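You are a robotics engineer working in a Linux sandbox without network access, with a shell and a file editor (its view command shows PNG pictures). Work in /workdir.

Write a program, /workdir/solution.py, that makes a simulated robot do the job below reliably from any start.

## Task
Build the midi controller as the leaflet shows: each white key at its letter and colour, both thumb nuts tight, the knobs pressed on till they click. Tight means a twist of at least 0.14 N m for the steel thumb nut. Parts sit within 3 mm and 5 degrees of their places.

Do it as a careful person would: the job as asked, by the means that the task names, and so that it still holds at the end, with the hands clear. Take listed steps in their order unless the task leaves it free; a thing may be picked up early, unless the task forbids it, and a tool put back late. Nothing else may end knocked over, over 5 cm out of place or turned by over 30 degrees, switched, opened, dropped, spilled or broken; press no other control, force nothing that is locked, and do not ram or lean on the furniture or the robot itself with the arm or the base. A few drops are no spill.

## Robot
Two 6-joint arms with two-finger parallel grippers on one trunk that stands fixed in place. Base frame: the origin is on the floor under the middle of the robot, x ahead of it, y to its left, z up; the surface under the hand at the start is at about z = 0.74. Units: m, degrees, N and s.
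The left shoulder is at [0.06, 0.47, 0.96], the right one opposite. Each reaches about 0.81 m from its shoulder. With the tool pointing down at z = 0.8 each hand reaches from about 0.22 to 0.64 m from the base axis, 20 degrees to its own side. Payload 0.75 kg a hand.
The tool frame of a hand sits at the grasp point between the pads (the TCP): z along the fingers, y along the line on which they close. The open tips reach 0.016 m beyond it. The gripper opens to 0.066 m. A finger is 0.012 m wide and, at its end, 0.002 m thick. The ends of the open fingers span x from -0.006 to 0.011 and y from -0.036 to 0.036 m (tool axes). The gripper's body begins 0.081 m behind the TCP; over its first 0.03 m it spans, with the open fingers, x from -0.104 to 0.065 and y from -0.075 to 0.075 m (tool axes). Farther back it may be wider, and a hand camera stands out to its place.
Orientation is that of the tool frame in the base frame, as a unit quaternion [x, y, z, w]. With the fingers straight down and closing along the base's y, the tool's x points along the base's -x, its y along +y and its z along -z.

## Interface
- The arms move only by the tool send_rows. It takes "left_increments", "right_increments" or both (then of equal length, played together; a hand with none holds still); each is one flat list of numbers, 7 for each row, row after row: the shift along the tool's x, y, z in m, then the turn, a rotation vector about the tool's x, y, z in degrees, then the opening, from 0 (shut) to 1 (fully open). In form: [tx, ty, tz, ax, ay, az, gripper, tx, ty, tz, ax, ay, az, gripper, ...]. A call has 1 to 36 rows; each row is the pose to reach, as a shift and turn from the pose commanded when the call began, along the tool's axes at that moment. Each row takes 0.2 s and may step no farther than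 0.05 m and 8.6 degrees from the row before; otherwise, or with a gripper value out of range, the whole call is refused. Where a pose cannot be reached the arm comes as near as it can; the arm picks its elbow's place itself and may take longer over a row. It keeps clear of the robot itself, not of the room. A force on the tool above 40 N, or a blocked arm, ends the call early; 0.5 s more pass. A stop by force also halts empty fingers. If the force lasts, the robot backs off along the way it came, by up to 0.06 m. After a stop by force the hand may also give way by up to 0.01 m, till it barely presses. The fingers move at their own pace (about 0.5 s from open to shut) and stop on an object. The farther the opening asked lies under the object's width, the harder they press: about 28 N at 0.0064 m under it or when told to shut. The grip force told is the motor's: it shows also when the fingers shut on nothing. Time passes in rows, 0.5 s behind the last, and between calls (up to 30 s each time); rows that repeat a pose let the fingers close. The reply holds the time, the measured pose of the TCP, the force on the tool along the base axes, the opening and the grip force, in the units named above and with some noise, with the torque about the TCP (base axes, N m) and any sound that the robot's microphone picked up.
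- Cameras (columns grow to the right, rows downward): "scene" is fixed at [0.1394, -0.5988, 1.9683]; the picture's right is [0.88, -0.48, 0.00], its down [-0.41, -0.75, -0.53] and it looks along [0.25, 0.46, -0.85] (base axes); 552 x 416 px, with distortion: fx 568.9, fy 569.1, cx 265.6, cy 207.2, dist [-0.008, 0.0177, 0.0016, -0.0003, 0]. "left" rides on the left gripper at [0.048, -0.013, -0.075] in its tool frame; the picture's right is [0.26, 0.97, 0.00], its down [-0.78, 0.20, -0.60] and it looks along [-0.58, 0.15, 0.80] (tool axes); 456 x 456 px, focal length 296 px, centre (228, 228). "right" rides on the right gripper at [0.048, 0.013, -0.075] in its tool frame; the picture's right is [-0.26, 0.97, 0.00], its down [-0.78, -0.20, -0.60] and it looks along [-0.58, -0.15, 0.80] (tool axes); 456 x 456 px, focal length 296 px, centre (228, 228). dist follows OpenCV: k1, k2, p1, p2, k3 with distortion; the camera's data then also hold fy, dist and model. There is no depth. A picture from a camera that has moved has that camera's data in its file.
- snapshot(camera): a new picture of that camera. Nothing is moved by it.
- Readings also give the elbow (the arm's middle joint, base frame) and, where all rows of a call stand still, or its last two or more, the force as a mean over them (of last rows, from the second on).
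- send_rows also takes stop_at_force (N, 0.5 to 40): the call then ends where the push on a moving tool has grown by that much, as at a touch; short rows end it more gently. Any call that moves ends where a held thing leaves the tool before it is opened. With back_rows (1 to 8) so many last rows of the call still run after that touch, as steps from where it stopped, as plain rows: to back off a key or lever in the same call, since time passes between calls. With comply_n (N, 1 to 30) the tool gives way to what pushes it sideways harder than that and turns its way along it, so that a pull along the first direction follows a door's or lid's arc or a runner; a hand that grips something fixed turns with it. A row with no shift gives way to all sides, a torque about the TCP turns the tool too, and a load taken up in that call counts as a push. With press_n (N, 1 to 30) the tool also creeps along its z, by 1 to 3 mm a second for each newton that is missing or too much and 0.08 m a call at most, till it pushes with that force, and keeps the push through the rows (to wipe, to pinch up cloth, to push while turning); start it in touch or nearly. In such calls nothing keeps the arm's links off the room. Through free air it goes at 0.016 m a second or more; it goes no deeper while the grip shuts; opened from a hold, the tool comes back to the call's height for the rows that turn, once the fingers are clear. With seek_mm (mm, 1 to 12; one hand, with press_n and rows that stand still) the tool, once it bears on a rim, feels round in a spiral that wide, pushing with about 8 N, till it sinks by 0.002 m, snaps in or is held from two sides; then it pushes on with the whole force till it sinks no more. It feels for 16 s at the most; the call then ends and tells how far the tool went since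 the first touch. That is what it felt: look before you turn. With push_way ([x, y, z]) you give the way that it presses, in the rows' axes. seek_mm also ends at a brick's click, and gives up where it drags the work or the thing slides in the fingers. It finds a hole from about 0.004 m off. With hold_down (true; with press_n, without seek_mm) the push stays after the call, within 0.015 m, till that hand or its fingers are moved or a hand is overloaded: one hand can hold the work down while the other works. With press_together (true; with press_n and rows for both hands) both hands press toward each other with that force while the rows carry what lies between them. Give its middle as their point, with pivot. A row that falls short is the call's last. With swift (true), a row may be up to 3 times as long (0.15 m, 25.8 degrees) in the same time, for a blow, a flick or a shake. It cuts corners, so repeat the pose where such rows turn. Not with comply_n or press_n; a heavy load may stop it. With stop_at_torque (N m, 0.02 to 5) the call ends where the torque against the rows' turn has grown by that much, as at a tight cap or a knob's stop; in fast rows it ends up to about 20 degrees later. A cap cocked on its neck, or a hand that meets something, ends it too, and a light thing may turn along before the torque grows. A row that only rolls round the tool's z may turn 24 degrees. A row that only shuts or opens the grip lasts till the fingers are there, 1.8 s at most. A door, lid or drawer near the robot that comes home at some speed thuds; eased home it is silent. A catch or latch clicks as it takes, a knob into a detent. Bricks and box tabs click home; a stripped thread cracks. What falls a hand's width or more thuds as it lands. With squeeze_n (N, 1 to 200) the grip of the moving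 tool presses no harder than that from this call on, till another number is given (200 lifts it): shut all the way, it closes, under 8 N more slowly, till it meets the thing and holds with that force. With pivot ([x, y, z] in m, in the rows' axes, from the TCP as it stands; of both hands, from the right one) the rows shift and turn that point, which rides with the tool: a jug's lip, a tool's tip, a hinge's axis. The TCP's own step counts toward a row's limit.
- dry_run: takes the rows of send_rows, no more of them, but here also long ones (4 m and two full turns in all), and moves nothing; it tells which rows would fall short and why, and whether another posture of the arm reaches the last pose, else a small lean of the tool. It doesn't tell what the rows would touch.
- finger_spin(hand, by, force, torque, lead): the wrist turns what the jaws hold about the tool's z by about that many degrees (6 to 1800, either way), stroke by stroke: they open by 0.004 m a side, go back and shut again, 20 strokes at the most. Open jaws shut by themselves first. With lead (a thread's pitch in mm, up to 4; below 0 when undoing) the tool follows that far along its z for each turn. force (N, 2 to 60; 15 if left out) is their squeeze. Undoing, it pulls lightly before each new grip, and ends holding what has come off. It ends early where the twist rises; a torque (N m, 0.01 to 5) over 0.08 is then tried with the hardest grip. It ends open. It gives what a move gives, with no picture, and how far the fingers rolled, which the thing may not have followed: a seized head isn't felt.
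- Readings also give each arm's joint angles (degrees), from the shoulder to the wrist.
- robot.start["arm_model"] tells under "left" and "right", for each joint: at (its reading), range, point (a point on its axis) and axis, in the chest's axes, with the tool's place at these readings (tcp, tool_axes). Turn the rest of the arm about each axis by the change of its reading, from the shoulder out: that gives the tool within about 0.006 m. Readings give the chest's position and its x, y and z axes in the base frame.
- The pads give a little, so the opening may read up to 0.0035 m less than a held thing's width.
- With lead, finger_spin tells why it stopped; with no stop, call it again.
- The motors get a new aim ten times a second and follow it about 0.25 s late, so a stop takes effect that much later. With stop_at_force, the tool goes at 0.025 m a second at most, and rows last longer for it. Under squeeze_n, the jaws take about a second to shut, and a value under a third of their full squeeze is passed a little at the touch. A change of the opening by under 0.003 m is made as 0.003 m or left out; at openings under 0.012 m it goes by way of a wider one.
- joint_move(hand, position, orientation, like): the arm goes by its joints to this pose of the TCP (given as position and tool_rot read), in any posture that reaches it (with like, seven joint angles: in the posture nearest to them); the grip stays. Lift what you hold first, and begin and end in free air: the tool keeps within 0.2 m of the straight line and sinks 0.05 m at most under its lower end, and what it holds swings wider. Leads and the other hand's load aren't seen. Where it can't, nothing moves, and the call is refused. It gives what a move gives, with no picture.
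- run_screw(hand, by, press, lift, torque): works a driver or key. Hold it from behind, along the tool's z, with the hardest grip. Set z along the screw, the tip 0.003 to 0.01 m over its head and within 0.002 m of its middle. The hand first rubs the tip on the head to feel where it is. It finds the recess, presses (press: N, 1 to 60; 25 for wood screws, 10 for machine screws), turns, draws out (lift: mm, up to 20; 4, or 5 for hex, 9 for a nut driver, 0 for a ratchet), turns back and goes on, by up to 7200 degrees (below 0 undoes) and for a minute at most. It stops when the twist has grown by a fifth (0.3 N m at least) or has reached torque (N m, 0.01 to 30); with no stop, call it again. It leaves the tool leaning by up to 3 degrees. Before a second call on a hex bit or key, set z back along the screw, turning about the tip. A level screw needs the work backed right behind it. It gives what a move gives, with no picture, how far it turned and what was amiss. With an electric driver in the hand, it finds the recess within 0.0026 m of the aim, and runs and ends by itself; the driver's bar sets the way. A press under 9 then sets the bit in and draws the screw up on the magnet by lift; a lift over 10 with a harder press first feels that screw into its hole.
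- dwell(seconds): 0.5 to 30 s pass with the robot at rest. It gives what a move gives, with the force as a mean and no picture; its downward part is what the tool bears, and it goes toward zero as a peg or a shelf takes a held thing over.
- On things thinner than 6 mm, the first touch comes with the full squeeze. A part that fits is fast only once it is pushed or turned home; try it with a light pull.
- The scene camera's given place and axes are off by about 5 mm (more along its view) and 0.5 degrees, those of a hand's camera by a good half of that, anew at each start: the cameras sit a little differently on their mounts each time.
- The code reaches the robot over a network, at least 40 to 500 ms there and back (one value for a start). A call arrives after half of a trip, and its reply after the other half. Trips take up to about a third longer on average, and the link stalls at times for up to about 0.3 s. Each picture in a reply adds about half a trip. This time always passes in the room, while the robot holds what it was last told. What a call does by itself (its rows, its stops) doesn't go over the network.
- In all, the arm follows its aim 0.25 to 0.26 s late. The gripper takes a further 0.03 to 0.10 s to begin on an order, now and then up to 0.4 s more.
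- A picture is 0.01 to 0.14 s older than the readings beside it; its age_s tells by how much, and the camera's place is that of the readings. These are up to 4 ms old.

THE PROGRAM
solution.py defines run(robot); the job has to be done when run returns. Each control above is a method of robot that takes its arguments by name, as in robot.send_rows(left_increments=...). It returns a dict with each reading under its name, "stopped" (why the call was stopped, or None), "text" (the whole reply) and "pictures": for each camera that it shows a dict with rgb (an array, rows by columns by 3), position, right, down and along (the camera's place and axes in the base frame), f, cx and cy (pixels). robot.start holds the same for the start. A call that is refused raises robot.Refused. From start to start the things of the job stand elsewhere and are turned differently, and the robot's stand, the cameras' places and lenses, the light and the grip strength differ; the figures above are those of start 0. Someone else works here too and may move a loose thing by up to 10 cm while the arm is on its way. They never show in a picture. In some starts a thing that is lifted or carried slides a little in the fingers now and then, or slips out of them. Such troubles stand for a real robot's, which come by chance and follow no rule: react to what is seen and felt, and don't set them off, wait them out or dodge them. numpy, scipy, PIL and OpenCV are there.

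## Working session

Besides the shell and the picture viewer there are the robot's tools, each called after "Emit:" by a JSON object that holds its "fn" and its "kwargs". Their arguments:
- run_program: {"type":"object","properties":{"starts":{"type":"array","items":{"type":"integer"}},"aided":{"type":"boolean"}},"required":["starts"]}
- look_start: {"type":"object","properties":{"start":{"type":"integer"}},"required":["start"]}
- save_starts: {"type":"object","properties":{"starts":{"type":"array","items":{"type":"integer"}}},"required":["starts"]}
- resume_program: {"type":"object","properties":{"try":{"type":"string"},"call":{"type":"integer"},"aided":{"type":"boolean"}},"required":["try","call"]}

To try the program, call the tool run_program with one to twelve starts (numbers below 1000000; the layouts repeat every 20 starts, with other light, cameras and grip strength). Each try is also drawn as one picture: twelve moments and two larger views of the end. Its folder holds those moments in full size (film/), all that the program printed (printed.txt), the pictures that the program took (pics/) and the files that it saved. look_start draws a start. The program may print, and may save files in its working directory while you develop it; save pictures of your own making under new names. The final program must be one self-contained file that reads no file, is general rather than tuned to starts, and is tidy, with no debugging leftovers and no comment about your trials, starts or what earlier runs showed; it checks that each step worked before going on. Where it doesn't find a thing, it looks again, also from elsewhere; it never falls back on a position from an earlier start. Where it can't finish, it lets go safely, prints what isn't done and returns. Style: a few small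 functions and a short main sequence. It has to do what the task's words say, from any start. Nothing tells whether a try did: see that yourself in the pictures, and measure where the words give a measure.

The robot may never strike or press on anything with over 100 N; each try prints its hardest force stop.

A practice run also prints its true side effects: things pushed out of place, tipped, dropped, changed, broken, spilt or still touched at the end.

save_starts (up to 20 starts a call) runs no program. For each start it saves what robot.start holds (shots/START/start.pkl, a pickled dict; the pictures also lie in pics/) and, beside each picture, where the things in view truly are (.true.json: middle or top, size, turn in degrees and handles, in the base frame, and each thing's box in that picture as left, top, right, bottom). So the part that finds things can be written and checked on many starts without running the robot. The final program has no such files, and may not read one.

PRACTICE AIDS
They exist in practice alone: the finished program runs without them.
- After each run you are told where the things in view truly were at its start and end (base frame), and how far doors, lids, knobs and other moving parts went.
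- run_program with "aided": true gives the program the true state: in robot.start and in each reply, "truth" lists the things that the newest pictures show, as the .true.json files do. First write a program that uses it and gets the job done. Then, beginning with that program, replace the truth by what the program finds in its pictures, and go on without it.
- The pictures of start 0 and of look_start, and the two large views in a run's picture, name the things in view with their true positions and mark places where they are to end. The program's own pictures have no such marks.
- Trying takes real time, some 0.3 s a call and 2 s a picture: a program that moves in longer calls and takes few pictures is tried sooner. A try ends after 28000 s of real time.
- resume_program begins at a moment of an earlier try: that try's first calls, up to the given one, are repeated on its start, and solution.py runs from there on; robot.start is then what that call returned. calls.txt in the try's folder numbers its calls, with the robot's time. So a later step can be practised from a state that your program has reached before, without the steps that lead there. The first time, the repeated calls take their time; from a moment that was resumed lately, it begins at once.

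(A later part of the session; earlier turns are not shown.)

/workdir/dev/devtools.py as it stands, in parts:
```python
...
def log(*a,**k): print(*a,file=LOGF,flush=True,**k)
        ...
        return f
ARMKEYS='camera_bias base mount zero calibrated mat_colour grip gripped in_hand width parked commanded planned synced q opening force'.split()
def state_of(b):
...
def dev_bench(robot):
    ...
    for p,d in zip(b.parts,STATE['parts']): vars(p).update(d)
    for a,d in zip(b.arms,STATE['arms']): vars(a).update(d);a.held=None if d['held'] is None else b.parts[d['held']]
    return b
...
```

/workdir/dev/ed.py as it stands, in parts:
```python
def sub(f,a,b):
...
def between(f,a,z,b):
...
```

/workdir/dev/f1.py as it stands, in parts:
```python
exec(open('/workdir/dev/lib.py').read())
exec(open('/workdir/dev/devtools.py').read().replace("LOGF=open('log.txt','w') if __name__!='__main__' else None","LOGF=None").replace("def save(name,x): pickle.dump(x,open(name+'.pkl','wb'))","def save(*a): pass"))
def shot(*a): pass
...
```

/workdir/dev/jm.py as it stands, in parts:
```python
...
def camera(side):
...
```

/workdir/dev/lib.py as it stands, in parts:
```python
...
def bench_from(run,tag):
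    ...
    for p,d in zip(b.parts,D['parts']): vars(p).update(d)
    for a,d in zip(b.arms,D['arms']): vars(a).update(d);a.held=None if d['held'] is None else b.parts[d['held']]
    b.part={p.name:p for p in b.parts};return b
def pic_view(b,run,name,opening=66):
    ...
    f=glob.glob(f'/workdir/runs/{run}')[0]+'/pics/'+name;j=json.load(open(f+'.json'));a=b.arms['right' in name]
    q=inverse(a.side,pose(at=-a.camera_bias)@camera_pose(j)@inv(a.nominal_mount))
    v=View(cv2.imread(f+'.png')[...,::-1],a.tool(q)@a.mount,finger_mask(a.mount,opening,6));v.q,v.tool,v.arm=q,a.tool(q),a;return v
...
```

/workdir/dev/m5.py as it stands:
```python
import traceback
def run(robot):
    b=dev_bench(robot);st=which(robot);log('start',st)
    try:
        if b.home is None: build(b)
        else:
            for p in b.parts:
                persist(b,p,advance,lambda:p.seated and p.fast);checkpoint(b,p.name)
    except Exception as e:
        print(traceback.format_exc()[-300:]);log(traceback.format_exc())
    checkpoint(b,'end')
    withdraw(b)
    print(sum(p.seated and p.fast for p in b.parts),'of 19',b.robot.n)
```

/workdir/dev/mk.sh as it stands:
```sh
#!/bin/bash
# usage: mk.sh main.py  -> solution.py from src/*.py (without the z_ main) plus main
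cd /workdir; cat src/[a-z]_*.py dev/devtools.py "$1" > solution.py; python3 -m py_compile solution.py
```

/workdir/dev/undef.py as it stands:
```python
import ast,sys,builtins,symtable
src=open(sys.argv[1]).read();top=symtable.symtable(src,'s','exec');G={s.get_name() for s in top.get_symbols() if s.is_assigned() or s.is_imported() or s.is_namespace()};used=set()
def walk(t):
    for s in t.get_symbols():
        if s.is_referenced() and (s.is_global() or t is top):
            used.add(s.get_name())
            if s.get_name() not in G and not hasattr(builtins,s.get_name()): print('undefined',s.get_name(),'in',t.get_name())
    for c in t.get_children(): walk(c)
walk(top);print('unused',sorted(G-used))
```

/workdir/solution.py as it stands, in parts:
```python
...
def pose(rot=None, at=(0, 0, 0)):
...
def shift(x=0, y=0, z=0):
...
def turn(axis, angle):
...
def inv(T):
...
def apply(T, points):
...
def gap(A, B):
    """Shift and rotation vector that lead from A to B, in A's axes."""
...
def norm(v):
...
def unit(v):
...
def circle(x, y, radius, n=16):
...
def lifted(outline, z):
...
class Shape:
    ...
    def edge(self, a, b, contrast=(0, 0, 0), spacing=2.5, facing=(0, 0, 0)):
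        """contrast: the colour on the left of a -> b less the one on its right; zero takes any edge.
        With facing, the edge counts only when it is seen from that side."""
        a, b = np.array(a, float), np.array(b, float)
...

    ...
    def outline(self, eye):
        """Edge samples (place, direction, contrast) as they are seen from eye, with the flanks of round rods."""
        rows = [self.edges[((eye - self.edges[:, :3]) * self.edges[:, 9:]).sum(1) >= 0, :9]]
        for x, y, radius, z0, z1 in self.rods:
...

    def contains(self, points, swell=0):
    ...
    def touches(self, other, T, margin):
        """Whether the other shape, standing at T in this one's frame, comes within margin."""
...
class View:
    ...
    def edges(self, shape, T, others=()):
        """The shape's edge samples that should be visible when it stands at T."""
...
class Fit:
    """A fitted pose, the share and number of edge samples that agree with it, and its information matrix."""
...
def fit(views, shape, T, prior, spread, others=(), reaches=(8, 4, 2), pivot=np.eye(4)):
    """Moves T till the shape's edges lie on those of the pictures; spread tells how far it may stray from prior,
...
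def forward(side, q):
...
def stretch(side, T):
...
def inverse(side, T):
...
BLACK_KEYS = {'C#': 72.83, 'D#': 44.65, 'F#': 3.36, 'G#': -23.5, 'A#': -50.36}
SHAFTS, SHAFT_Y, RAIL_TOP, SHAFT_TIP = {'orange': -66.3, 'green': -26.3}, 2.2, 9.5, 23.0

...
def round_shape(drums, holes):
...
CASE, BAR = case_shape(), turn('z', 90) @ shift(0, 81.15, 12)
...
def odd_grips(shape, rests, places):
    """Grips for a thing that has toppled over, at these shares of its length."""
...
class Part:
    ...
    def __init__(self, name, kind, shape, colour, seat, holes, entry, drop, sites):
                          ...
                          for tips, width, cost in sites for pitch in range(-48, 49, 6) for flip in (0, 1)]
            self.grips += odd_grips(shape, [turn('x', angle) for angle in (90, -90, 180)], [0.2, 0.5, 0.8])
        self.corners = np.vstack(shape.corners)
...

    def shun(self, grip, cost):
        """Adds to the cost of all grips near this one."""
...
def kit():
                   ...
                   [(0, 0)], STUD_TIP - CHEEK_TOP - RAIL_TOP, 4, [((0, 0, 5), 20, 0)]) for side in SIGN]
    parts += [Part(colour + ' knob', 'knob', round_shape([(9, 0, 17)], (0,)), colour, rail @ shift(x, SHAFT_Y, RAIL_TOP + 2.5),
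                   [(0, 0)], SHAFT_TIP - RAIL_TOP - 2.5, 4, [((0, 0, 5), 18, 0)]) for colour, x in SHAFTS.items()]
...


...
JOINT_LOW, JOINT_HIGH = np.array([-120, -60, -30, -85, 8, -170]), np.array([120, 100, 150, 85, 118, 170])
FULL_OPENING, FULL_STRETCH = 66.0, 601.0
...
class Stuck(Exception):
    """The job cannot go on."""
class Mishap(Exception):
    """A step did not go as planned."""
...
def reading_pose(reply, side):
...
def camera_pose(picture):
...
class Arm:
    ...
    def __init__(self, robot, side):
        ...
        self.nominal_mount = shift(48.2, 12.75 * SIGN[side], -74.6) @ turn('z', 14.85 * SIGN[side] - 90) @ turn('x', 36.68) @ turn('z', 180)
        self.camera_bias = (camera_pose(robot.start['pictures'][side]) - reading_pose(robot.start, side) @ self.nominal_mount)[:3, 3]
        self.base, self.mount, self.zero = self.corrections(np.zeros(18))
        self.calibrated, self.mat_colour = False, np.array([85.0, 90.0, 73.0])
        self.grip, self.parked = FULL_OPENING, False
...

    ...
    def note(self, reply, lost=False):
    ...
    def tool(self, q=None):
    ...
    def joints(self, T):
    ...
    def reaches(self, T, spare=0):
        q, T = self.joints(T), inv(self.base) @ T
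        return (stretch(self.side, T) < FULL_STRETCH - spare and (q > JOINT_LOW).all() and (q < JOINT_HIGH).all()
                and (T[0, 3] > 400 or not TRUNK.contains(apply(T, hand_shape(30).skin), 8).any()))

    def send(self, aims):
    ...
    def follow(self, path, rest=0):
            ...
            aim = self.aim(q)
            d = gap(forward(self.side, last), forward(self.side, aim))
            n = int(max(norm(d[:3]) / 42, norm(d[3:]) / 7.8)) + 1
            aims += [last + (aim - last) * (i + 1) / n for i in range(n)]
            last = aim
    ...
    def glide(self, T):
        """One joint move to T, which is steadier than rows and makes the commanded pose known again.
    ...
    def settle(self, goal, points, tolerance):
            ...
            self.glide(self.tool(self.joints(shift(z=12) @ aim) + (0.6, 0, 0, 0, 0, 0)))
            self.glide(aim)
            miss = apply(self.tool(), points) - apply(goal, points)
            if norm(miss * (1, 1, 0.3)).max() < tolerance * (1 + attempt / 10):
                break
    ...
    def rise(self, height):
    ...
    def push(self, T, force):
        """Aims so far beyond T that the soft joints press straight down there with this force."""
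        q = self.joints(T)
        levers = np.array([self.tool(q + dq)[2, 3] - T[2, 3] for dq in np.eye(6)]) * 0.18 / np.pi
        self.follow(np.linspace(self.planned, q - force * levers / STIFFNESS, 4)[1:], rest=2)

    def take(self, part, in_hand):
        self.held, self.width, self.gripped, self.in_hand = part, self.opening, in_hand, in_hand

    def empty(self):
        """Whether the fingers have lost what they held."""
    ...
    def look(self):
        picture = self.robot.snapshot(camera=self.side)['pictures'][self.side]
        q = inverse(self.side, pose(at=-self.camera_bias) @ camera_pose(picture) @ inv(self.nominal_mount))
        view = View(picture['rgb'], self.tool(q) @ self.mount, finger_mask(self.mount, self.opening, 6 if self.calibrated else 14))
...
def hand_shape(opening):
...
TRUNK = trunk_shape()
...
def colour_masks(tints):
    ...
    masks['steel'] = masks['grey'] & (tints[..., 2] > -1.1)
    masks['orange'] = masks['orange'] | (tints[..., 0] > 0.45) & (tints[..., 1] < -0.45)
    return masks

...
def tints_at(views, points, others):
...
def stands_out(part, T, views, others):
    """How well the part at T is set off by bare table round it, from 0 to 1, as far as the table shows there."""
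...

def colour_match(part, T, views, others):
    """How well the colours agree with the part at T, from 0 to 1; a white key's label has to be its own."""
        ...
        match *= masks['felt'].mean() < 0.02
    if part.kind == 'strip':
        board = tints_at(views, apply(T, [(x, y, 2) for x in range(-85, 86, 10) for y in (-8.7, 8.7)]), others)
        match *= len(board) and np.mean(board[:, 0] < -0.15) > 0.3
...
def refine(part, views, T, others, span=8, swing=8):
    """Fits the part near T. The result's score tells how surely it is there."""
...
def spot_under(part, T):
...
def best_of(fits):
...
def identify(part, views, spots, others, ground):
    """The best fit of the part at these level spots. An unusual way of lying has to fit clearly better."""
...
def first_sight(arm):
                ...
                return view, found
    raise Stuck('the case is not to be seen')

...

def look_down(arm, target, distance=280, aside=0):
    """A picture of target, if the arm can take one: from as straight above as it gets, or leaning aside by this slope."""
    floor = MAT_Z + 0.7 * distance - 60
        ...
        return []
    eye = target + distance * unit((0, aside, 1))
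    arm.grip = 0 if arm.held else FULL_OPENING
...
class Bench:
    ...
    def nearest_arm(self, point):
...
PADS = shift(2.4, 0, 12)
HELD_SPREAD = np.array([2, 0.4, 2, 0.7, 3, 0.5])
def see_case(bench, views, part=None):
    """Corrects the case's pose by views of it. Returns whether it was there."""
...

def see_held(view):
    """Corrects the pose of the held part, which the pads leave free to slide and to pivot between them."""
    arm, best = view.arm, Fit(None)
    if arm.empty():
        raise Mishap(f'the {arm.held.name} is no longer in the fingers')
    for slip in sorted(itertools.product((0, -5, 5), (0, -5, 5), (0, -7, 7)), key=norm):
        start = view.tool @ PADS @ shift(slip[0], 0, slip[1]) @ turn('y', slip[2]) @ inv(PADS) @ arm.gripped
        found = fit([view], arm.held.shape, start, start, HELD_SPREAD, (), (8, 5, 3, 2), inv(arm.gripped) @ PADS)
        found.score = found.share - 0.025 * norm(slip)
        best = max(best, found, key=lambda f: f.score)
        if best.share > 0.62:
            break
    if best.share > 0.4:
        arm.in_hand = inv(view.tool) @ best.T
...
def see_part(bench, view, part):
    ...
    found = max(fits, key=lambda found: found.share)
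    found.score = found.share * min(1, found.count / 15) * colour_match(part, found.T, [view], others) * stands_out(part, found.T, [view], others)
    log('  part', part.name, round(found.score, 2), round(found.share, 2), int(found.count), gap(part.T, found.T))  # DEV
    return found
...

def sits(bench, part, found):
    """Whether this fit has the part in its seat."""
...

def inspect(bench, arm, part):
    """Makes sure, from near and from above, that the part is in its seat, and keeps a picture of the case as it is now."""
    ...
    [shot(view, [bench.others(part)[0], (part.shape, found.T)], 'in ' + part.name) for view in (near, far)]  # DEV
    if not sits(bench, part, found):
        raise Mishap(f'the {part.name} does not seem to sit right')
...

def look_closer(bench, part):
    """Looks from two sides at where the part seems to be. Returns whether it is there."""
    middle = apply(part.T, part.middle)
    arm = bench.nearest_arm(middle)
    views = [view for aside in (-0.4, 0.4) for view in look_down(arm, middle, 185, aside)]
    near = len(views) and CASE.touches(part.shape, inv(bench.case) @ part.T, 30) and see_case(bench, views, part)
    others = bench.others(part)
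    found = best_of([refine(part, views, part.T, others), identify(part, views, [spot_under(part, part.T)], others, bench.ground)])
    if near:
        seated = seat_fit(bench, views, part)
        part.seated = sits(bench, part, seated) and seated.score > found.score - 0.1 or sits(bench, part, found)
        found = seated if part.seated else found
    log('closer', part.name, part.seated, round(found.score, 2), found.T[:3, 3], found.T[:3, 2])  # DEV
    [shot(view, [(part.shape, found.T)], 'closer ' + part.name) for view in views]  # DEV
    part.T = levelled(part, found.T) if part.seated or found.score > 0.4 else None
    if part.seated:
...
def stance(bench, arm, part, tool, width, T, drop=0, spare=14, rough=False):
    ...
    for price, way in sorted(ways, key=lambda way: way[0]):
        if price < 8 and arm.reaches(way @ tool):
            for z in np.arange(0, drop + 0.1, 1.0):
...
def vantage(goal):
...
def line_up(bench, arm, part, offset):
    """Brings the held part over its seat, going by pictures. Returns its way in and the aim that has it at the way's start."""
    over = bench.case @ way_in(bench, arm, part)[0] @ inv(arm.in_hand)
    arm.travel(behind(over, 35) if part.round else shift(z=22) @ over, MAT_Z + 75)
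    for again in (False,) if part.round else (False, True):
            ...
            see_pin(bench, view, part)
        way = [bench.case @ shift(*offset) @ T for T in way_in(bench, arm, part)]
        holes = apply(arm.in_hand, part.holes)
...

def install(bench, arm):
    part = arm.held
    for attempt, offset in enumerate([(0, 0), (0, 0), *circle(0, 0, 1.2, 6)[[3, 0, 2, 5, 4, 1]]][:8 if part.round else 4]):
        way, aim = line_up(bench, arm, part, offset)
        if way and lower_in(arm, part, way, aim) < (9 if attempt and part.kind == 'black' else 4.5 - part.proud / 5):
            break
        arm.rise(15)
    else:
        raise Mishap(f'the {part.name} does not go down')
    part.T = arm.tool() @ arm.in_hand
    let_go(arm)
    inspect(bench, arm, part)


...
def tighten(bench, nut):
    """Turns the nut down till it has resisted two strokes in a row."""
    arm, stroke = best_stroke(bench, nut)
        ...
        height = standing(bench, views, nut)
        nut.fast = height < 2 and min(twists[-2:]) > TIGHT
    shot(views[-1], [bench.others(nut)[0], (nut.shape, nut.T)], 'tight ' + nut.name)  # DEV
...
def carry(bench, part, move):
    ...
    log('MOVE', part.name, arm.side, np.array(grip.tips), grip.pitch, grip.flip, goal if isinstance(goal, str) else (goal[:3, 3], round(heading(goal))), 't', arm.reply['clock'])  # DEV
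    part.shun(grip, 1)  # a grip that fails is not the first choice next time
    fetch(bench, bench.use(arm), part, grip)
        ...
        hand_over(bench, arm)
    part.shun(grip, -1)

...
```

```bash
cd /workdir; python3 - <<'E'
import glob,re,numpy as np
for r in sorted(glob.glob('runs/029_*')):
    t=open(r+'/log.txt').read()
    for blk in re.split(r'\nSTROKE',t)[1:]:
        blk=blk.split('CHECKPOINT')[0]
        S=[[float(x) for x in l.split('[')[0].split()[2:-1]] for l in blk.split('\n') if l.startswith('  turn') and 'SAID' not in l]
        h=re.findall(r'stands [\d.]+ \[(.*?)\]',blk)
        free=np.concatenate(S[:-3])
        print(r[-2:],blk.split()[0][0],len(S),'free %.2f max %.2f'%(np.median(free),free.max()),S[-3][-3:],S[-2][-3:],S[-1][-3:],h[-1].split()[-1])
E
grep -l -i crack runs/02[89]*/log.txt
```

```text
29 l 18 free 0.07 max 0.10 [0.08, 0.1, 0.19] [0.27] [0.2, 0.29] 0.71
29 r 14 free 0.08 max 0.12 [0.07, 0.11, 0.17] [0.28] [0.3] 0.4
30 l 18 free 0.08 max 0.14 [0.05, 0.09, 0.14] [0.36] [0.38] -0.02
30 r 34 free 0.06 max 0.32 [0.21, 0.11, 0.08] [0.09, 0.32] [0.06, 0.35] -0.33
31 l 14 free 0.09 max 0.14 [0.09, 0.13, 0.11] [0.35] [0.36] 0.84
31 r 21 free 0.07 max 0.15 [0.03, 0.03, 0.08] [0.04, 0.23, 0.28] [0.25, 0.01, 0.29] 0.1
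32 l 18 free 0.09 max 0.14 [0.07, 0.07, 0.14] [0.4] [0.39] 0.94
32 r 34 free 0.07 max 0.16 [0.08, 0.11, 0.08] [0.18, 0.41] [0.2, 0.27] 0.06
34 l 14 free 0.08 max 0.12 [0.06, 0.07, 0.1] [0.11, 0.4] [0.36] 0.09
34 r 21 free 0.08 max 0.14 [0.07, 0.05, 0.15] [0.13, 0.02, 0.27] [0.35] 0.86
36 l 17 free 0.08 max 0.16 [0.13, 0.11, 0.15] [0.3] [0.48] 0.61
36 r 15 free 0.09 max 0.19 [0.08, 0.07, 0.15] [0.17, 0.12, 0.42] [0.42] -0.05
37 l 21 free 0.09 max 0.19 [0.05, 0.05, 0.1] [0.06, 0.16, 0.38] [0.2, 0.09, 0.27] 0.28
37 r 14 free 0.08 max 0.13 [0.1, 0.06, 0.12] [0.29] [0.32] 0.63
39 l 21 free 0.08 max 0.15 [0.06, 0.05, 0.12] [0.2, 0.22, 0.43] [0.38] 0.93
39 r 14 free 0.08 max 0.14 [0.08, 0.05, 0.07] [0.12, 0.24, 0.41] [0.35] 0.58
42 r 25 free 0.07 max 0.15 [0.02, 0.11, 0.17] [0.06, 0.18, 0.3] [0.31] 0.55
42 r 14 free 0.09 max 0.14 [0.09, 0.08, 0.14] [0.26, 0.36] [0.17, 0.36] 0.57
48 l 26 free 0.08 max 0.14 [0.05, 0.11, 0.18] [0.3] [0.24, 0.35] 0.47
48 r 14 free 0.09 max 0.16 [0.1, 0.09, 0.06] [0.07, 0.19, 0.35] [0.36] -0.18
58 l 26 free 0.06 max 0.16 [0.06, 0.07, 0.1] [0.2, 0.3] [0.1, 0.28] 0.57
58 r 14 free 0.07 max 0.14 [0.08, 0.14, 0.22] [0.29] [0.37] -0.14
```

```bash
cd /workdir; cp -r src src_v9; cat > /tmp/e.py <<'E'
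from ed import *
# vision
sub('b',"""rows = [self.edges[((eye - self.edges[:, :3]) * self.edges[:, 9:]).sum(1) >= 0, :9]]""",
 """rows = [self.edges[(((eye - self.edges[:, :3]) * self.edges[:, 9:]).sum(1) >= 0) | (eye[2] < 0), :9]]""")
sub('b',"With facing, the edge counts only when it is seen from that side.","With facing, the edge counts only when it is seen from that side or from below.")
sub('f',"""    masks['orange'] = masks['orange'] | (tints[..., 0] > 0.45) & (tints[..., 1] < -0.45)
""","""    masks['orange'] = masks['orange'] | (tints[..., 0] > 0.43) & (tints[..., 1] < -0.2)  # glare pales the knobs' tops
    masks['green'] = masks['green'] | (tints[..., :2].max(-1) < -0.18)
""")
sub('f','''def colour_match(part, T, views, others):''','''def brightness(view, T, points, others):
    return tints_at([view], apply(T, points), others)[:, 2]


def wrong_way_up(T, views, others):
    """Whether a view shows a bore in the top of the knob at T, or none in its foot. The two ends have the same outline."""
    for view, z in itertools.product(views, (0, KNOB_TOP)):
        if unit(apply(inv(T), view.camera[:3, 3]) - (0, 0, z))[2] * (1 if z else -1) > 0.4:
            middle, rim = (brightness(view, T, lifted(circle(0, 0, radius), z), others) for radius in (1.8, 5.5))
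            if min(len(middle), len(rim)) > 8 and (np.median(rim) - np.percentile(middle, 15) > 0.2) == bool(z):
                return True
    return False


def pin_shows(seat, view):
    """Whether the bright tip of the hinge pin sticks out of the black key in this seat."""
    tip = brightness(view, seat, [(38.9 + x, y, z) for x in (-1, 0, 1) for y in (-1, 0, 1) for z in (15.8, 17.8)], ())
    key = brightness(view, seat, [(x, y, 14.8) for x in (30, 32, 34) for y in (-3, 0, 3)], ())
    return min(len(tip), len(key)) > 0 and np.percentile(tip, 85) - np.median(key) > 0.34


def colour_match(part, T, views, others):''')
sub('f',"""    if part.kind == 'strip':
        board""","""    if part.kind == 'knob' and wrong_way_up(T, views, others):
        match *= 0.2
    if part.kind == 'strip':
        board""")
sub('d',"SHAFTS, SHAFT_Y, RAIL_TOP, SHAFT_TIP = {'orange': -66.3, 'green': -26.3}, 2.2, 9.5, 23.0","SHAFTS, SHAFT_Y, RAIL_TOP, SHAFT_TIP, KNOB_TOP = {'orange': -66.3, 'green': -26.3}, 2.2, 9.5, 23.0, 17.0")
sub('d',"round_shape([(9, 0, 17)], (0,))","round_shape([(9, 0, KNOB_TOP)], (0,))")
sub('f','''def look_down(arm, target, distance=280, aside=0):
    """A picture of target, if the arm can take one: from as straight above as it gets, or leaning aside by this slope."""''','''def look_down(arm, target, distance=280, aside=(0, 0)):
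    """A picture of target, if the arm can take one: from as straight above as it gets, or leaning aside by these slopes."""''')
sub('f',"unit((0, aside, 1))","unit((*aside, 1))")
# bench
sub('g',"    raise Stuck('the case is not to be seen')","    raise Mishap('the case is not to be seen')")
sub('g',"""    found.score = found.share * min(1, found.count / 15) * colour_match(part, found.T, [view], others) * stands_out(part, found.T, [view], others)
""","""    colours = colour_match(part, found.T, [view], others) * stands_out(part, found.T, [view], others)
    found.score = found.share * min(1, found.count / 15) * max(colours, 0.5 * (part.kind == 'nut'))  # steel mirrors what is round it
""")
between('g','def sits(','def inspect(','''def sits(bench, views, part, found):
    """Whether this fit has the part in its seat."""
    seat = bench.case @ part.seat
    T = inv(seat) @ found.T
    miss = apply(T, part.holes) - part.holes
    sure = found.score > {'white': 0.6, 'black': 0.33}.get(part.kind, 0.4)
    hinged = part.kind != 'black' or any(pin_shows(seat, view) for view in views)
    return sure and hinged and T[2, 2] > 0.98 and abs(miss[:, :2]).max() < 2.2 and miss[:, 2].max() < 3.7 + part.proud


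''')
sub('g',"    if not sits(bench, part, found):","    if not sits(bench, [near, far], part, found):")
between('g','def look_closer(','    log(\'closer\'','''def look_closer(bench, part):
    """Looks from two sides at where the part seems to be, at the ends of a round one that lies. Returns whether it is there."""
    middle = apply(part.T, part.middle)
    arm = bench.nearest_arm(middle)
    aside = 0.75 * unit(part.T[:2, 2]) if part.round and abs(part.T[2, 2]) < 0.5 else np.array([0, 0.4])
    views = look_down(arm, middle, 185, -aside) + look_down(arm, middle, 185, aside)
    near = len(views) and CASE.touches(part.shape, inv(bench.case) @ part.T, 30) and see_case(bench, views, part)
    others = bench.others(part)
    spots = [spot_under(part, part.T) @ shift(x) for x in ((0,) if part.round else (0, -15, 15))]
    found = best_of([refine(part, views, part.T, others), identify(part, views, spots, others, bench.ground)])
    if near:
        seated = seat_fit(bench, views, part)
        part.seated = sits(bench, views, part, seated) and seated.score > found.score - 0.1 or sits(bench, views, part, found)
        found = seated if part.seated else found
''')
between('g','def see_held(','    if best.share > 0.4:','''def see_held(view):
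    """Corrects the pose of the held part, which the pads leave free to slide and to pivot between them."""
    arm, best = view.arm, Fit(None)
    if arm.empty():
        raise Mishap(f'the {arm.held.name} is no longer in the fingers')
    for slides in ((0,), (0, -5, 5)):
        for x, z, angle in itertools.product(slides, slides, (0, -8, 8)) if best.share < 0.62 else ():
            start = view.tool @ PADS @ shift(x, 0, z) @ turn('y', angle) @ inv(PADS) @ arm.gripped
            found = fit([view], arm.held.shape, start, start, HELD_SPREAD, (), (8, 5, 3, 2), inv(arm.gripped) @ PADS)
            found.score = found.share - 0.025 * np.hypot(x, z) - 0.01 * abs(angle)
            best = best_of([best, found])
''')
# arm
sub('e',"""        q, T = self.joints(T), inv(self.base) @ T
        return (stretch(self.side, T) < FULL_STRETCH - spare and (q > JOINT_LOW).all() and (q < JOINT_HIGH).all()
                and (T[0, 3] > 400 or not TRUNK.contains(apply(T, hand_shape(30).skin), 8).any()))
""","""        q = self.joints(T)
        return stretch(self.side, inv(self.base) @ T) < FULL_STRETCH - spare and (q > JOINT_LOW).all() and (q < JOINT_HIGH).all() and self.free(T)

    def free(self, T):
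        \"\"\"Whether the hand at T keeps off the robot's trunk.\"\"\"
        T = inv(self.base) @ T
        return T[0, 3] > 400 or not TRUNK.contains(apply(T, hand_shape(30).skin), 12).any()
""")
sub('e',"n = int(max(norm(d[:3]) / 42, norm(d[3:]) / 7.8)) + 1","n = int(max(norm(d[:3]) / 42, norm(d[3:]) / 7.8, abs(aim - last).sum() / 16 * (abs(aim - last).max() > 30))) + 1") if False else None
sub('e',"""            d = gap(forward(self.side, last), forward(self.side, aim))
            n = int(max(norm(d[:3]) / 42, norm(d[3:]) / 7.8)) + 1
""","""            d = gap(forward(self.side, last), forward(self.side, last + (aim - last) / 10)) * 10
            n = int(max(norm(d[:3]) / 42, norm(d[3:]) / 7.8)) + 1
""")
sub('e',"""            self.glide(aim)
            miss =""","""            self.glide(aim)
            self.note(self.robot.dwell(seconds=0.5))  # the joints creep on for a moment
            miss =""")
sub('e',"""        self.camera_bias = (camera_pose(robot.start['pictures'][side]) - reading_pose(robot.start, side) @ self.nominal_mount)[:3, 3]
""","")
sub('e',"self.calibrated, self.mat_colour = False, np.array([85.0, 90.0, 73.0])","self.calibrated, self.mat_colour, self.camera_biases = False, np.array([85.0, 90.0, 73.0]), []")
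sub('e',"""        q = inverse(self.side, pose(at=-self.camera_bias) @""","""        if not self.calibrated:
            self.camera_biases.append((camera_pose(picture) - reading_pose(self.reply, self.side) @ self.nominal_mount)[:3, 3])
        q = inverse(self.side, pose(at=-np.median(self.camera_biases, 0)) @""")
# plan
sub('h',"if price < 8 and arm.reaches(way @ tool):","if price < 8 and arm.reaches(way @ tool) and arm.free(vantage(way @ tool)):")
sub('d',"""            self.grips += odd_grips(shape, [turn('x', angle)""","""            for grip in self.grips:  # a camera low over the part sees little and may touch it
                grip.cost += max(0, 62 - apply(grip.T, (48, 0, -75))[2]) / 12
            self.grips += odd_grips(shape, [turn('x', angle)""")
# hands
sub('i',"""    over = bench.case @ way_in(bench, arm, part)[0] @ inv(arm.in_hand)
""","""    planned = way_in(bench, arm, part)
    over = bench.case @ planned[0] @ inv(arm.in_hand)
""")
sub('i',"for T in way_in(bench, arm, part)]","for T in (planned if part.round else way_in(bench, arm, part))]")
between('i','def install(','    part.T = arm.tool() @ arm.in_hand','''def install(bench, arm):
    part, first = arm.held, arm.in_hand
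    for attempt, offset in enumerate([(0, 0), (0, 0), *circle(0, 0, 1.2, 6)[[3, 0, 2, 5, 4, 1]]][:8 if part.round else 4]):
        way, aim = line_up(bench, arm, part, offset)
        slides_down = part.kind == 'rail' or attempt and part.kind == 'black'
        if way and lower_in(arm, part, way, aim) < (9 if slides_down else 4.5 - part.proud / 5):
            break
        arm.rise(15)
        if part.kind in ('black', 'rail') and norm(gap(first, arm.in_hand)[3:]) > 6:
            raise Mishap(f'the {part.name} has turned in the fingers')
    else:
        raise Mishap(f'the {part.name} does not go down')
''')
sub('j','"""Turns the nut down till it has resisted two strokes in a row."""','"""Turns the nut down till it has resisted three strokes."""')
sub('j',"nut.fast = height < 2 and min(twists[-2:]) > TIGHT","nut.fast = height < 2 and sum(twist > TIGHT for twist in twists[-5:]) >= 3")
sub('k',"part.shun(grip, 1)  # a grip that fails is not the first choice next time","part.shun(grip, 0.5)  # a grip that keeps failing gives way to others")
sub('k',"part.shun(grip, -1)","part.shun(grip, -0.5)")
sub('/workdir/dev/devtools.py',"ARMKEYS='camera_bias ","ARMKEYS='camera_biases ")
sub('/workdir/dev/devtools.py',"for a,d in zip(b.arms,STATE['arms']): vars(a).update(d);","for a,d in zip(b.arms,STATE['arms']): vars(a).update(d);a.camera_biases=a.camera_biases or [d['camera_bias']];")
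sub('/workdir/dev/lib.py',"for a,d in zip(b.arms,D['arms']): vars(a).update(d);","for a,d in zip(b.arms,D['arms']): vars(a).update(d);a.camera_biases=a.camera_biases or [d['camera_bias']];")
sub('/workdir/dev/lib.py',"pose(at=-a.camera_bias)","pose(at=-np.median(a.camera_biases,0))")
E
dev/py /tmp/e.py; dev/mk.sh dev/m5.py; python3 dev/undef.py solution.py; cat dev/k6.py; cat dev/f1.py | head -30
```

```text
undefined STATES in dev_bench
unused ['base64', 'run', 'said', 'zlib']
from lib import *
import lib
from c4 import truth,STAND
def log(*a,**k): pass
for run in eval(sys.argv[1]):
    d=pickle.load(open(f'/workdir/runs/{run}/survey0.pkl','rb'));V=[unpack(v) for v in d['views']];st=int(run.split('start')[1])
    b=Bench(FR());b.case=b.home=d['case'];b.ground=ground_plan(V);plan=b.map(V);t0=time.time()
    dx,dy=STAND.get(st%20,(-50,-100));toT=shift(575+dx,40+dy,749)@inv(b.case);TT=truth(st);s=''
    spot_all(b,V);pickle.dump((b.case,b.ground,b.bare,[p.T for p in b.parts]),open(f'/tmp/sv{st}.pkl','wb'))
    for p in b.parts:
        if p.T is None: s+=f' [{p.name} none]';continue
        f=refine(p,V,p.T,b.others(p));c=apply(toT@p.T,p.middle)
        t=min(TT,key=lambda t:norm(np.array(t['centre'])*1000-c));e=norm(np.array(t['centre'])*1000-c);tilt=np.degrees(np.arccos(p.T[2,2]))
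        same=t['name'].replace('low ','')==p.name.lower() or p.kind in ('black','nut','rail') and p.kind in t['name']
        s+=f' {p.name[:2] if p.kind!="strip" else "st"}{f.score*100:.0f}'+(f'/t{tilt:.0f}' if tilt>4 else '')+('' if e<5 and same and abs(tilt-t.get('tilt',0))<5 else f'<{c[0]:.0f},{c[1]:.0f},{c[2]:.0f}>' if e>12 else f'!({e:.0f},{t.get("tilt")},{t["name"]})')
    print(st,f'{time.time()-t0:.0f}s',s,flush=True)
exec(open('/workdir/dev/lib.py').read())
exec(open('/workdir/dev/devtools.py').read().replace("LOGF=open('log.txt','w') if __name__!='__main__' else None","LOGF=None").replace("def save(name,x): pickle.dump(x,open(name+'.pkl','wb'))","def save(*a): pass"))
def shot(*a): pass
def trace(*a): pass
class Warp:
    """kinematic robot whose pictures are warped survey pictures"""
    class Refused(Exception): pass
    def __init__(s,V): s.V=V;s.start=FR().start;s.n=0;s.truth=None;s.w=dict(left=.066,right=.066)
    def reply(s):
        r=dict(clock=0,text='',stopped=None)
        for a in s.b.arms:
            T=forward(a.side,a.planned);r|={a.side+'_position':T[:3,3]/1000,a.side+'_tool_rot':Rotation.from_matrix(T[:3,:3]).as_quat(),a.side+'_gripper_width':max(a.grip,s.hold)/1000,a.side+'_contact_force':[0,0,0],a.side+'_moment':[0,0,0],a.side+'_joint angles':[0]*7}
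        s.n+=1;return r
    hold=0
    def send_rows(s,**k): return s.reply()
    def joint_move(s,**k): return s.reply()
    def snapshot(s,camera):
        a=s.b.arms[camera=='right'];C=a.tool()@a.mount;u=np.dstack([*np.meshgrid(np.arange(456.),np.arange(456.)),np.zeros((456,456))]);u=(u-(228,228,0))/FOCAL+(0,0,1);d=u@C[:3,:3].T
        P=C[:3,3]+d*((MAT_Z+17-C[2,3])/np.minimum(d[...,2:],-.05));im=np.zeros((456,456,3),np.float32);aim=P[140,228]
        for v in sorted(s.V,key=lambda v:-norm(v.camera[:2,3]-aim[:2])):
            ok=v.shows(P.reshape(-1,3)).reshape(456,456);im[ok]=(v.colours(pixel(apply(inv(v.camera),P)),v.rgb)*a.mat_colour/v.arm.mat_colour)[ok]
        N=pose(at=a.camera_bias)@forward(a.side,a.q)@a.nominal_mount
        return dict(pictures={camera:dict(rgb=im,right=N[:3,0],down=N[:3,1],along=N[:3,2],position=N[:3,3]/1000)})
if __name__=='__main__':
    run='027_start38';V=[unpack(v) for v in pickle.load(open(f'/workdir/runs/{run}/survey0.pkl','rb'))['views']]
    b=bench_from(run,'survey');r=Warp(V);r.b=b;b.robot=r
    for a in b.arms: a.robot=r;a.calibrated=True
    print([p.T[:3,3] for p in b.parts[9:14]]);b.case,b.ground,b.bare,Ts=pickle.load(open('/tmp/sv38.pkl','rb'))
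    for p,T in zip(b.parts,Ts): p.T=T
    print([p.T[:3,3] for p in b.parts[9:14]]);remember(b,b.arms[1]);print([p.name for p in b.parts if precarious(b,p)])
```

```bash
cd /workdir; ls; wc -l src/*.py; cat src/a_geometry.py src/b_vision.py
```

```text
__pycache__
dev
pics
runs
shots
solution.py
src
src_v1
src_v2
src_v3
src_v4
src_v5
src_v6
src_v7
src_v8
src_v9
start0
v
    79 src/a_geometry.py
   244 src/b_vision.py
    39 src/c_kinematics.py
   208 src/d_kit.py
   240 src/e_arm.py
   362 src/f_find.py
   253 src/g_bench.py
   149 src/h_plan.py
   205 src/i_hands.py
   103 src/j_fasten.py
   140 src/k_job.py
    32 src/z_main.py
  2054 total
"""Builds the MIDI controller from its kit. Lengths are in mm, angles in degrees, poses are 4x4 matrices."""
import contextlib
import functools
import itertools

import cv2
import numpy as np
from scipy.optimize import least_squares
from scipy.spatial import ConvexHull
from scipy.spatial.transform import Rotation

# ---------------------------------------------------------------- geometry


def pose(rot=None, at=(0, 0, 0)):
    T = np.eye(4)
    T[:3, 3] = at
    if rot is not None:
        T[:3, :3] = rot
    return T


def shift(x=0, y=0, z=0):
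    return pose(at=(x, y, z))


def turn(axis, angle):
    i, j = {'x': (1, 2), 'y': (2, 0), 'z': (0, 1)}[axis]
    T = np.eye(4)
    T[i, i] = T[j, j] = np.cos(np.radians(angle))
    T[j, i] = np.sin(np.radians(angle))
    T[i, j] = -T[j, i]
    return T


def inv(T):
    return pose(T[:3, :3].T, -T[:3, :3].T @ T[:3, 3])


def apply(T, points):
    return np.asarray(points, float) @ T[:3, :3].T + T[:3, 3]


def step(x):
    """The pose for a shift and a rotation vector."""
    return pose(Rotation.from_rotvec(x[3:], degrees=True).as_matrix(), x[:3])


def gap(A, B):
    """Shift and rotation vector that lead from A to B, in A's axes."""
    D = inv(A) @ B
    return np.r_[D[:3, 3], Rotation.from_matrix(D[:3, :3]).as_rotvec(degrees=True)]


def norm(v):
    return np.linalg.norm(v, axis=-1)


def unit(v):
    return np.asarray(v, float) / np.maximum(norm(v), 1e-9)[..., None]


def heading(T):
    return np.degrees(np.arctan2(T[1, 0], T[0, 0]))


def rect(x0, x1, y0, y1):
    return [(x0, y0), (x1, y0), (x1, y1), (x0, y1)]


def circle(x, y, radius, n=16):
    a = np.arange(n) * 2 * np.pi / n
    return np.c_[x + radius * np.cos(a), y + radius * np.sin(a)]


def lifted(outline, z):
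    return np.c_[outline, np.full(len(outline), z)]


# ---------------------------------------------------------------- fitting models to pictures

FOCAL, CENTRE, SIZE = 295.9, 228.0, 456
FINGER = [[(7.3, 0, 16.5), (-2.8, 0, 16.5), (7.3, 1.5, 16.5), (20.6, 28.5, -45), (-24, 2, -45), (-24, 28, -45), (12, 5, -45)],
          [(27, 6, -45), (27.5, 24, -44.5), (32, 6, -53), (32, 24, -53), (-30, 2, -75), (-30, 60, -75), (20, 42, -45),
           (22, 6, -68), (22, 50, -68)]]


class Shape:
    """A rigid thing: convex blocks that hide what is behind them, and the edges that a camera sees of it.
    From farther off than sharp, the edges' contrasts blur into each other."""

    def __init__(self, sharp=np.inf):
        self.blocks, self.corners, self.rods, self.sharp = [], [], [], sharp
        self.edges, self.skin = np.zeros((0, 12)), np.zeros((0, 3))

    def hull(self, corners):
        hull = ConvexHull(corners)
        self.corners.append(hull.points)
        self.blocks.append(np.unique(hull.equations.round(6), axis=0))
        pairs = {tuple(sorted(pair)) for face in hull.simplices for pair in itertools.combinations(face, 2)}
        lines = [np.linspace(a, b, 2 + int(norm(b - a) / 8)) for a, b in hull.points[np.array(list(pairs))]]
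        self.skin = np.unique(np.vstack([self.skin, *lines]), axis=0)

    def block(self, outline, z0, z1):
        self.hull(np.r_[lifted(outline, z0), lifted(outline, z1)])

    def edge(self, a, b, contrast=(0, 0, 0), spacing=2.5, facing=(0, 0, 0)):
        """contrast: the colour on the left of a -> b less the one on its right; zero takes any edge.
        With facing, the edge counts only when it is seen from that side or from below."""
        a, b = np.array(a, float), np.array(b, float)
        n = max(1, int(norm(b - a) / spacing))
        along = (np.arange(n)[:, None] + 1) / (n + 1)
        self.edges = np.r_[self.edges, np.c_[a + along * (b - a), np.tile(np.r_[unit(b - a), unit(contrast), facing], (n, 1))]]

    def loop(self, outline, z, contrast=(0, 0, 0), spacing=2.5):
        corners = lifted(outline, z)
        for a, b in zip(corners, np.roll(corners, -1, 0)):
            self.edge(a, b, contrast, spacing)

    def walls(self, outline, z0, z1, spacing=4):
        """The foot and the upright edges of a prism."""
        corners = lifted(outline, z0)
        for a, b in zip(corners, np.roll(corners, -1, 0)):
            self.edge(a, b, spacing=spacing, facing=np.cross(unit(b - a), (0, 0, 1)) - (0, 0, 0.25))
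            if len(corners) < 10:
                self.edge(a, a + (0, 0, z1 - z0))

    def drum(self, radius, z0, z1, x=0, y=0):
        self.block(circle(x, y, radius), z0, z1)
        self.loop(circle(x, y, radius + 0.1, 24), z1)
        self.walls(circle(x, y, radius + 0.1, 24), z0, z1)
        self.rods.append((x, y, radius, z0, z1))

    def join(self, other, T, edges):
        for corners in other.corners:
            self.hull(apply(T, corners))
        place, direction, contrast, facing = np.hsplit(other.edges[:None if edges else 0], 4)
        self.edges = np.r_[self.edges, np.c_[apply(T, place), direction @ T[:3, :3].T, contrast, facing @ T[:3, :3].T]]

    def outline(self, eye):
        """Edge samples (place, direction, contrast) as they are seen from eye, with the flanks of round rods."""
        rows = [self.edges[(((eye - self.edges[:, :3]) * self.edges[:, 9:]).sum(1) >= 0) | (eye[2] < 0), :9]]
        for x, y, radius, z0, z1 in self.rods:
            to = eye[:2] - (x, y)
            if norm(to) > 2 * radius:
                z = np.arange(z0 + 1, z1 - 0.5, 1.5)
                for s in (-1, 1):
                    a = np.arctan2(to[1], to[0]) + s * np.arccos(radius / norm(to))
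                    row = np.tile(np.r_[x + radius * np.cos(a), y + radius * np.sin(a), 0, 0, 0, s, 0, 0, 0], (len(z), 1))
                    row[:, 2] = z
                    rows.append(row)
        rows = np.vstack(rows)
        ray = unit(eye - rows[:, :3])
        rows[abs(ray[:, 2]) < 0.2, 6:] = 0
        return rows[abs((ray * rows[:, 3:6]).sum(1)) < 0.93]

    def contains(self, points, swell=0):
        return np.any([(points @ planes[:, :3].T + planes[:, 3]).max(1) < swell for planes in self.blocks], axis=0)

    def touches(self, other, T, margin):
        """Whether the other shape, standing at T in this one's frame, comes within margin."""
        for a, points in ((self, apply(T, other.skin)), (other, apply(inv(T), self.skin))):
            points = points[((points > a.skin.min(0) - margin) & (points < a.skin.max(0) + margin)).all(1)]
            if len(points) and a.contains(points, margin).any():
                return True
        return False

    def hides(self, eye, points, swell=-0.15):
        hidden = np.zeros(len(points), bool)
        for planes in self.blocks:
            near = planes[:, :3] @ eye + planes[:, 3] - swell
            far = points @ planes[:, :3].T + planes[:, 3] - swell
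            cut = near / np.where(abs(near - far) < 1e-9, 1e-9, near - far)
            enter = np.where(near > 0, np.where(far < 0, cut, 2), 0).max(1)
            leave = np.where((near <= 0) & (far > 0), cut, 1).min(1)
            hidden |= enter < leave
        return hidden


def pixel(points):
    return CENTRE + FOCAL * points[..., :2] / np.maximum(points[..., 2:], 1)


def finger_mask(mount, opening, margin):
    mask = np.zeros((SIZE, SIZE), np.uint8)
    for piece, s in itertools.product(FINGER, (-1, 1)):
        corners = (np.array(piece) + (0, opening / 2, 0)) * (1, s, 1)
        cv2.fillConvexPoly(mask, cv2.convexHull(pixel(apply(inv(mount), corners)).round().astype(np.int32)), 1)
    return cv2.dilate(mask, cv2.getStructuringElement(cv2.MORPH_ELLIPSE, (2 * margin + 1,) * 2)) > 0


class View:
    """A picture with the camera's pose and the pixels that the fingers cover."""

    def __init__(self, rgb, camera, covered):
        self.rgb, self.camera, self.covered = rgb.astype(np.float32), camera, covered
        self.smooth, self.tints = cv2.GaussianBlur(self.rgb, (0, 0), 0.7), None

    def colours(self, uv, image=None):
        flat = np.ascontiguousarray(uv.reshape(len(uv), -1, 2), np.float32)
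        found = cv2.remap(self.smooth if image is None else image, flat, None, cv2.INTER_LINEAR, borderMode=cv2.BORDER_REPLICATE)
        return found.reshape(uv.shape[:-1] + (-1,))

    def shows(self, points, others=()):
        """Which of these points (base frame) are in the picture, clear of the fingers and of other things."""
        local = apply(inv(self.camera), points)
        uv = pixel(local)
        ok = (local[:, 2] > 20) & (abs(uv - CENTRE).max(1) < CENTRE - 4)
        ok[ok] = ~self.covered[tuple(uv[ok].round().astype(int).T[::-1])]
        for shape, T in others:
            ok[ok] = ~shape.hides(apply(inv(T), self.camera[:3, 3]), apply(inv(T), points[ok]), 1.0)
        return ok

    def edges(self, shape, T, others=()):
        """The shape's edge samples that should be visible when it stands at T."""
        eye = apply(inv(T), self.camera[:3, 3])
        rows = shape.outline(eye)
        rows[:, 6:] *= T[2, 2] > 0.6 and norm(eye) < shape.sharp
        rows = rows[self.shows(apply(T, rows[:, :3]), others)]
        return rows[~shape.hides(eye, rows[:, :3])]

    def project(self, rows, T):
        """Pixels of edge samples, their normals toward the edge's left, and how the pixels move with a step of T."""
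        M = inv(self.camera) @ T
        local = apply(M, rows[:, :3])
        uv = pixel(local)
        slope = np.concatenate([np.broadcast_to(np.eye(2), (len(rows), 2, 2)), -(local[:, :2] / local[:, 2:])[..., None]], 2)
        slope = slope @ M[:3, :3] * (FOCAL / local[:, 2, None, None])
        tangent = unit(np.einsum('nij,nj->ni', slope, rows[:, 3:6]))
        motion = np.concatenate([slope, np.cross(rows[:, None, :3], slope) * np.pi / 180], 2)
        return uv, tangent[:, ::-1] * (1, -1), motion


def strength(change, level, contrast):
    """How well a change of colour across an edge matches the expected contrast, from 0 to 1."""
    size = np.where(contrast.any(-1), (change * contrast).sum(-1), norm(change))
    return np.maximum(size, 0) / (level + 30)


def edge_candidates(view, uv, normal, contrast, reach):
    """Offsets and weights of the colour steps within reach pixels to both sides of each edge sample."""
    s = np.arange(-reach - 2, reach + 3.0)
    line = uv[:, None] + s[:, None] * normal[:, None]
    profile = sum(view.colours(line + k * normal[:, None, ::-1] * (1, -1)) for k in (-1.5, 0, 1.5)) / 3
    change = (profile[:, 2:] - profile[:, :-2]) / 2
    size = strength(change, 0, contrast[:, None])
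    a, b, c = size[:, :-2], size[:, 1:-1], size[:, 2:]
    offset = s[2:-2] + np.clip((c - a) / (2 * np.maximum(2 * b - a - c, 1e-6)), -0.5, 0.5)
    b = b * 30 / (profile[:, 2:-2].mean(2) + 30)
    return offset, ((size[:, 1:-1] >= a) & (size[:, 1:-1] > c)) * b ** 2 / (b ** 2 + 0.05 ** 2)


def balance(rows):
    """Weights for edge samples under which a long thing's few cross edges count as much as its sides."""
    across = abs(rows[:, 4]) > 0.75
    weight = 1 / np.maximum(np.where(across, across.sum(), (~across).sum()), 6)
    return weight / weight.sum()


def slide(view, shape, T, span, swing, others=()):
    """Coarse search: the shift within span and the turn within swing, both level, at which most edges match."""
    rows = view.edges(shape, T, others)
    if len(rows) < 10:
        return T
    across = abs(rows[:, 4]) > 0.75
    rows = np.vstack([some[::1 + len(some) // 90] for some in (rows[across], rows[~across])])
    uv, normal, motion = view.project(rows, T)
    level = T[:3, :3].T
    scale = [norm(motion[:, :, :3] @ level[:, 0]).mean(), norm(motion[:, :, 3:] @ level[:, 2]).max()]
    pitch = max(2.0, span * scale[0] / 10)
    blurred = cv2.GaussianBlur(view.rgb, (0, 0), 0.6 * pitch)
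    table = np.dstack([np.gradient(blurred, axis=1) * pitch, np.gradient(blurred, axis=0) * pitch, blurred.mean(2)])
    table[view.covered, :6] = 0
    grid = [np.linspace(-r, r, 2 * int(np.ceil(r * k / pitch)) + 1) for r, k in ((span, scale[0]), (swing, scale[1] / 1.5))]
    best = (-1, None)
    for angle in grid[1]:
        moves = np.array([np.r_[level @ (x, y, 0), level[:, 2] * angle] for x in grid[0] for y in grid[0]])
        at = np.clip(uv + np.einsum('nij,kj->kni', motion, moves), 0, SIZE - 1).round().astype(int)
        found = table[at[..., 1], at[..., 0]]
        size = strength(found[..., :3] * normal[:, :1] + found[..., 3:6] * normal[:, 1:], found[..., 6], rows[:, 6:])
        score = size / (size + 0.15) @ balance(rows)
        if score.max() > best[0]:
            best = (score.max(), moves[score.argmax()])
    return T @ step(best[1])


class Fit:
    """A fitted pose, the share and number of edge samples that agree with it, and its information matrix."""

    def __init__(self, T, share=0.0, count=0, info=np.zeros((6, 6))):
        self.T, self.share, self.count, self.info, self.score = T, share, count, info, 0.0


def edge_terms(view, shape, T, others, reach):
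    rows = view.edges(shape, T, others)
    if not len(rows):
        return rows, np.zeros((0, 6)), *np.zeros((2, 0, 2 * reach + 3))
    uv, normal, motion = view.project(rows, T)
    return rows, np.einsum('ni,nij->nj', normal, motion), *edge_candidates(view, uv, normal, rows[:, 6:], reach + 1)


def fit(views, shape, T, prior, spread, others=(), reaches=(8, 4, 2), pivot=np.eye(4)):
    """Moves T till the shape's edges lie on those of the pictures; spread tells how far it may stray from prior,
    along and about the axes of pivot, a pose in the shape's frame."""
    loose = np.array([gap(pivot, step(0.01 * x) @ pivot) * 100 for x in np.eye(6)]) / spread
    hold = loose @ loose.T
    for reach in reaches:
        rows, J, offset, weight = map(np.vstack, zip(*[edge_terms(view, shape, T, others, reach) for view in views]))
        if len(J) < 8:
            return Fit(T)
        x, start, each = np.zeros(6), gap(prior, T), np.arange(len(J))
        for width in reach * np.array([0.8, 0.6, 0.45, 0.35]):
            miss = offset - (J @ x)[:, None]
            match = weight / (1 + (miss / width) ** 2) ** 2
            pick = match.argmax(1)
            w = match[each, pick] * 0.25
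            info = J.T @ (J * w[:, None])
            x = np.linalg.solve(info + hold, J.T @ (w * offset[each, pick]) - hold @ start)
        T = T @ step(x)
    agree = (weight * (abs(offset - (J @ x)[:, None]) < 1.2)).max(1)
    return Fit(T, agree @ balance(rows), agree.sum(), info)
```

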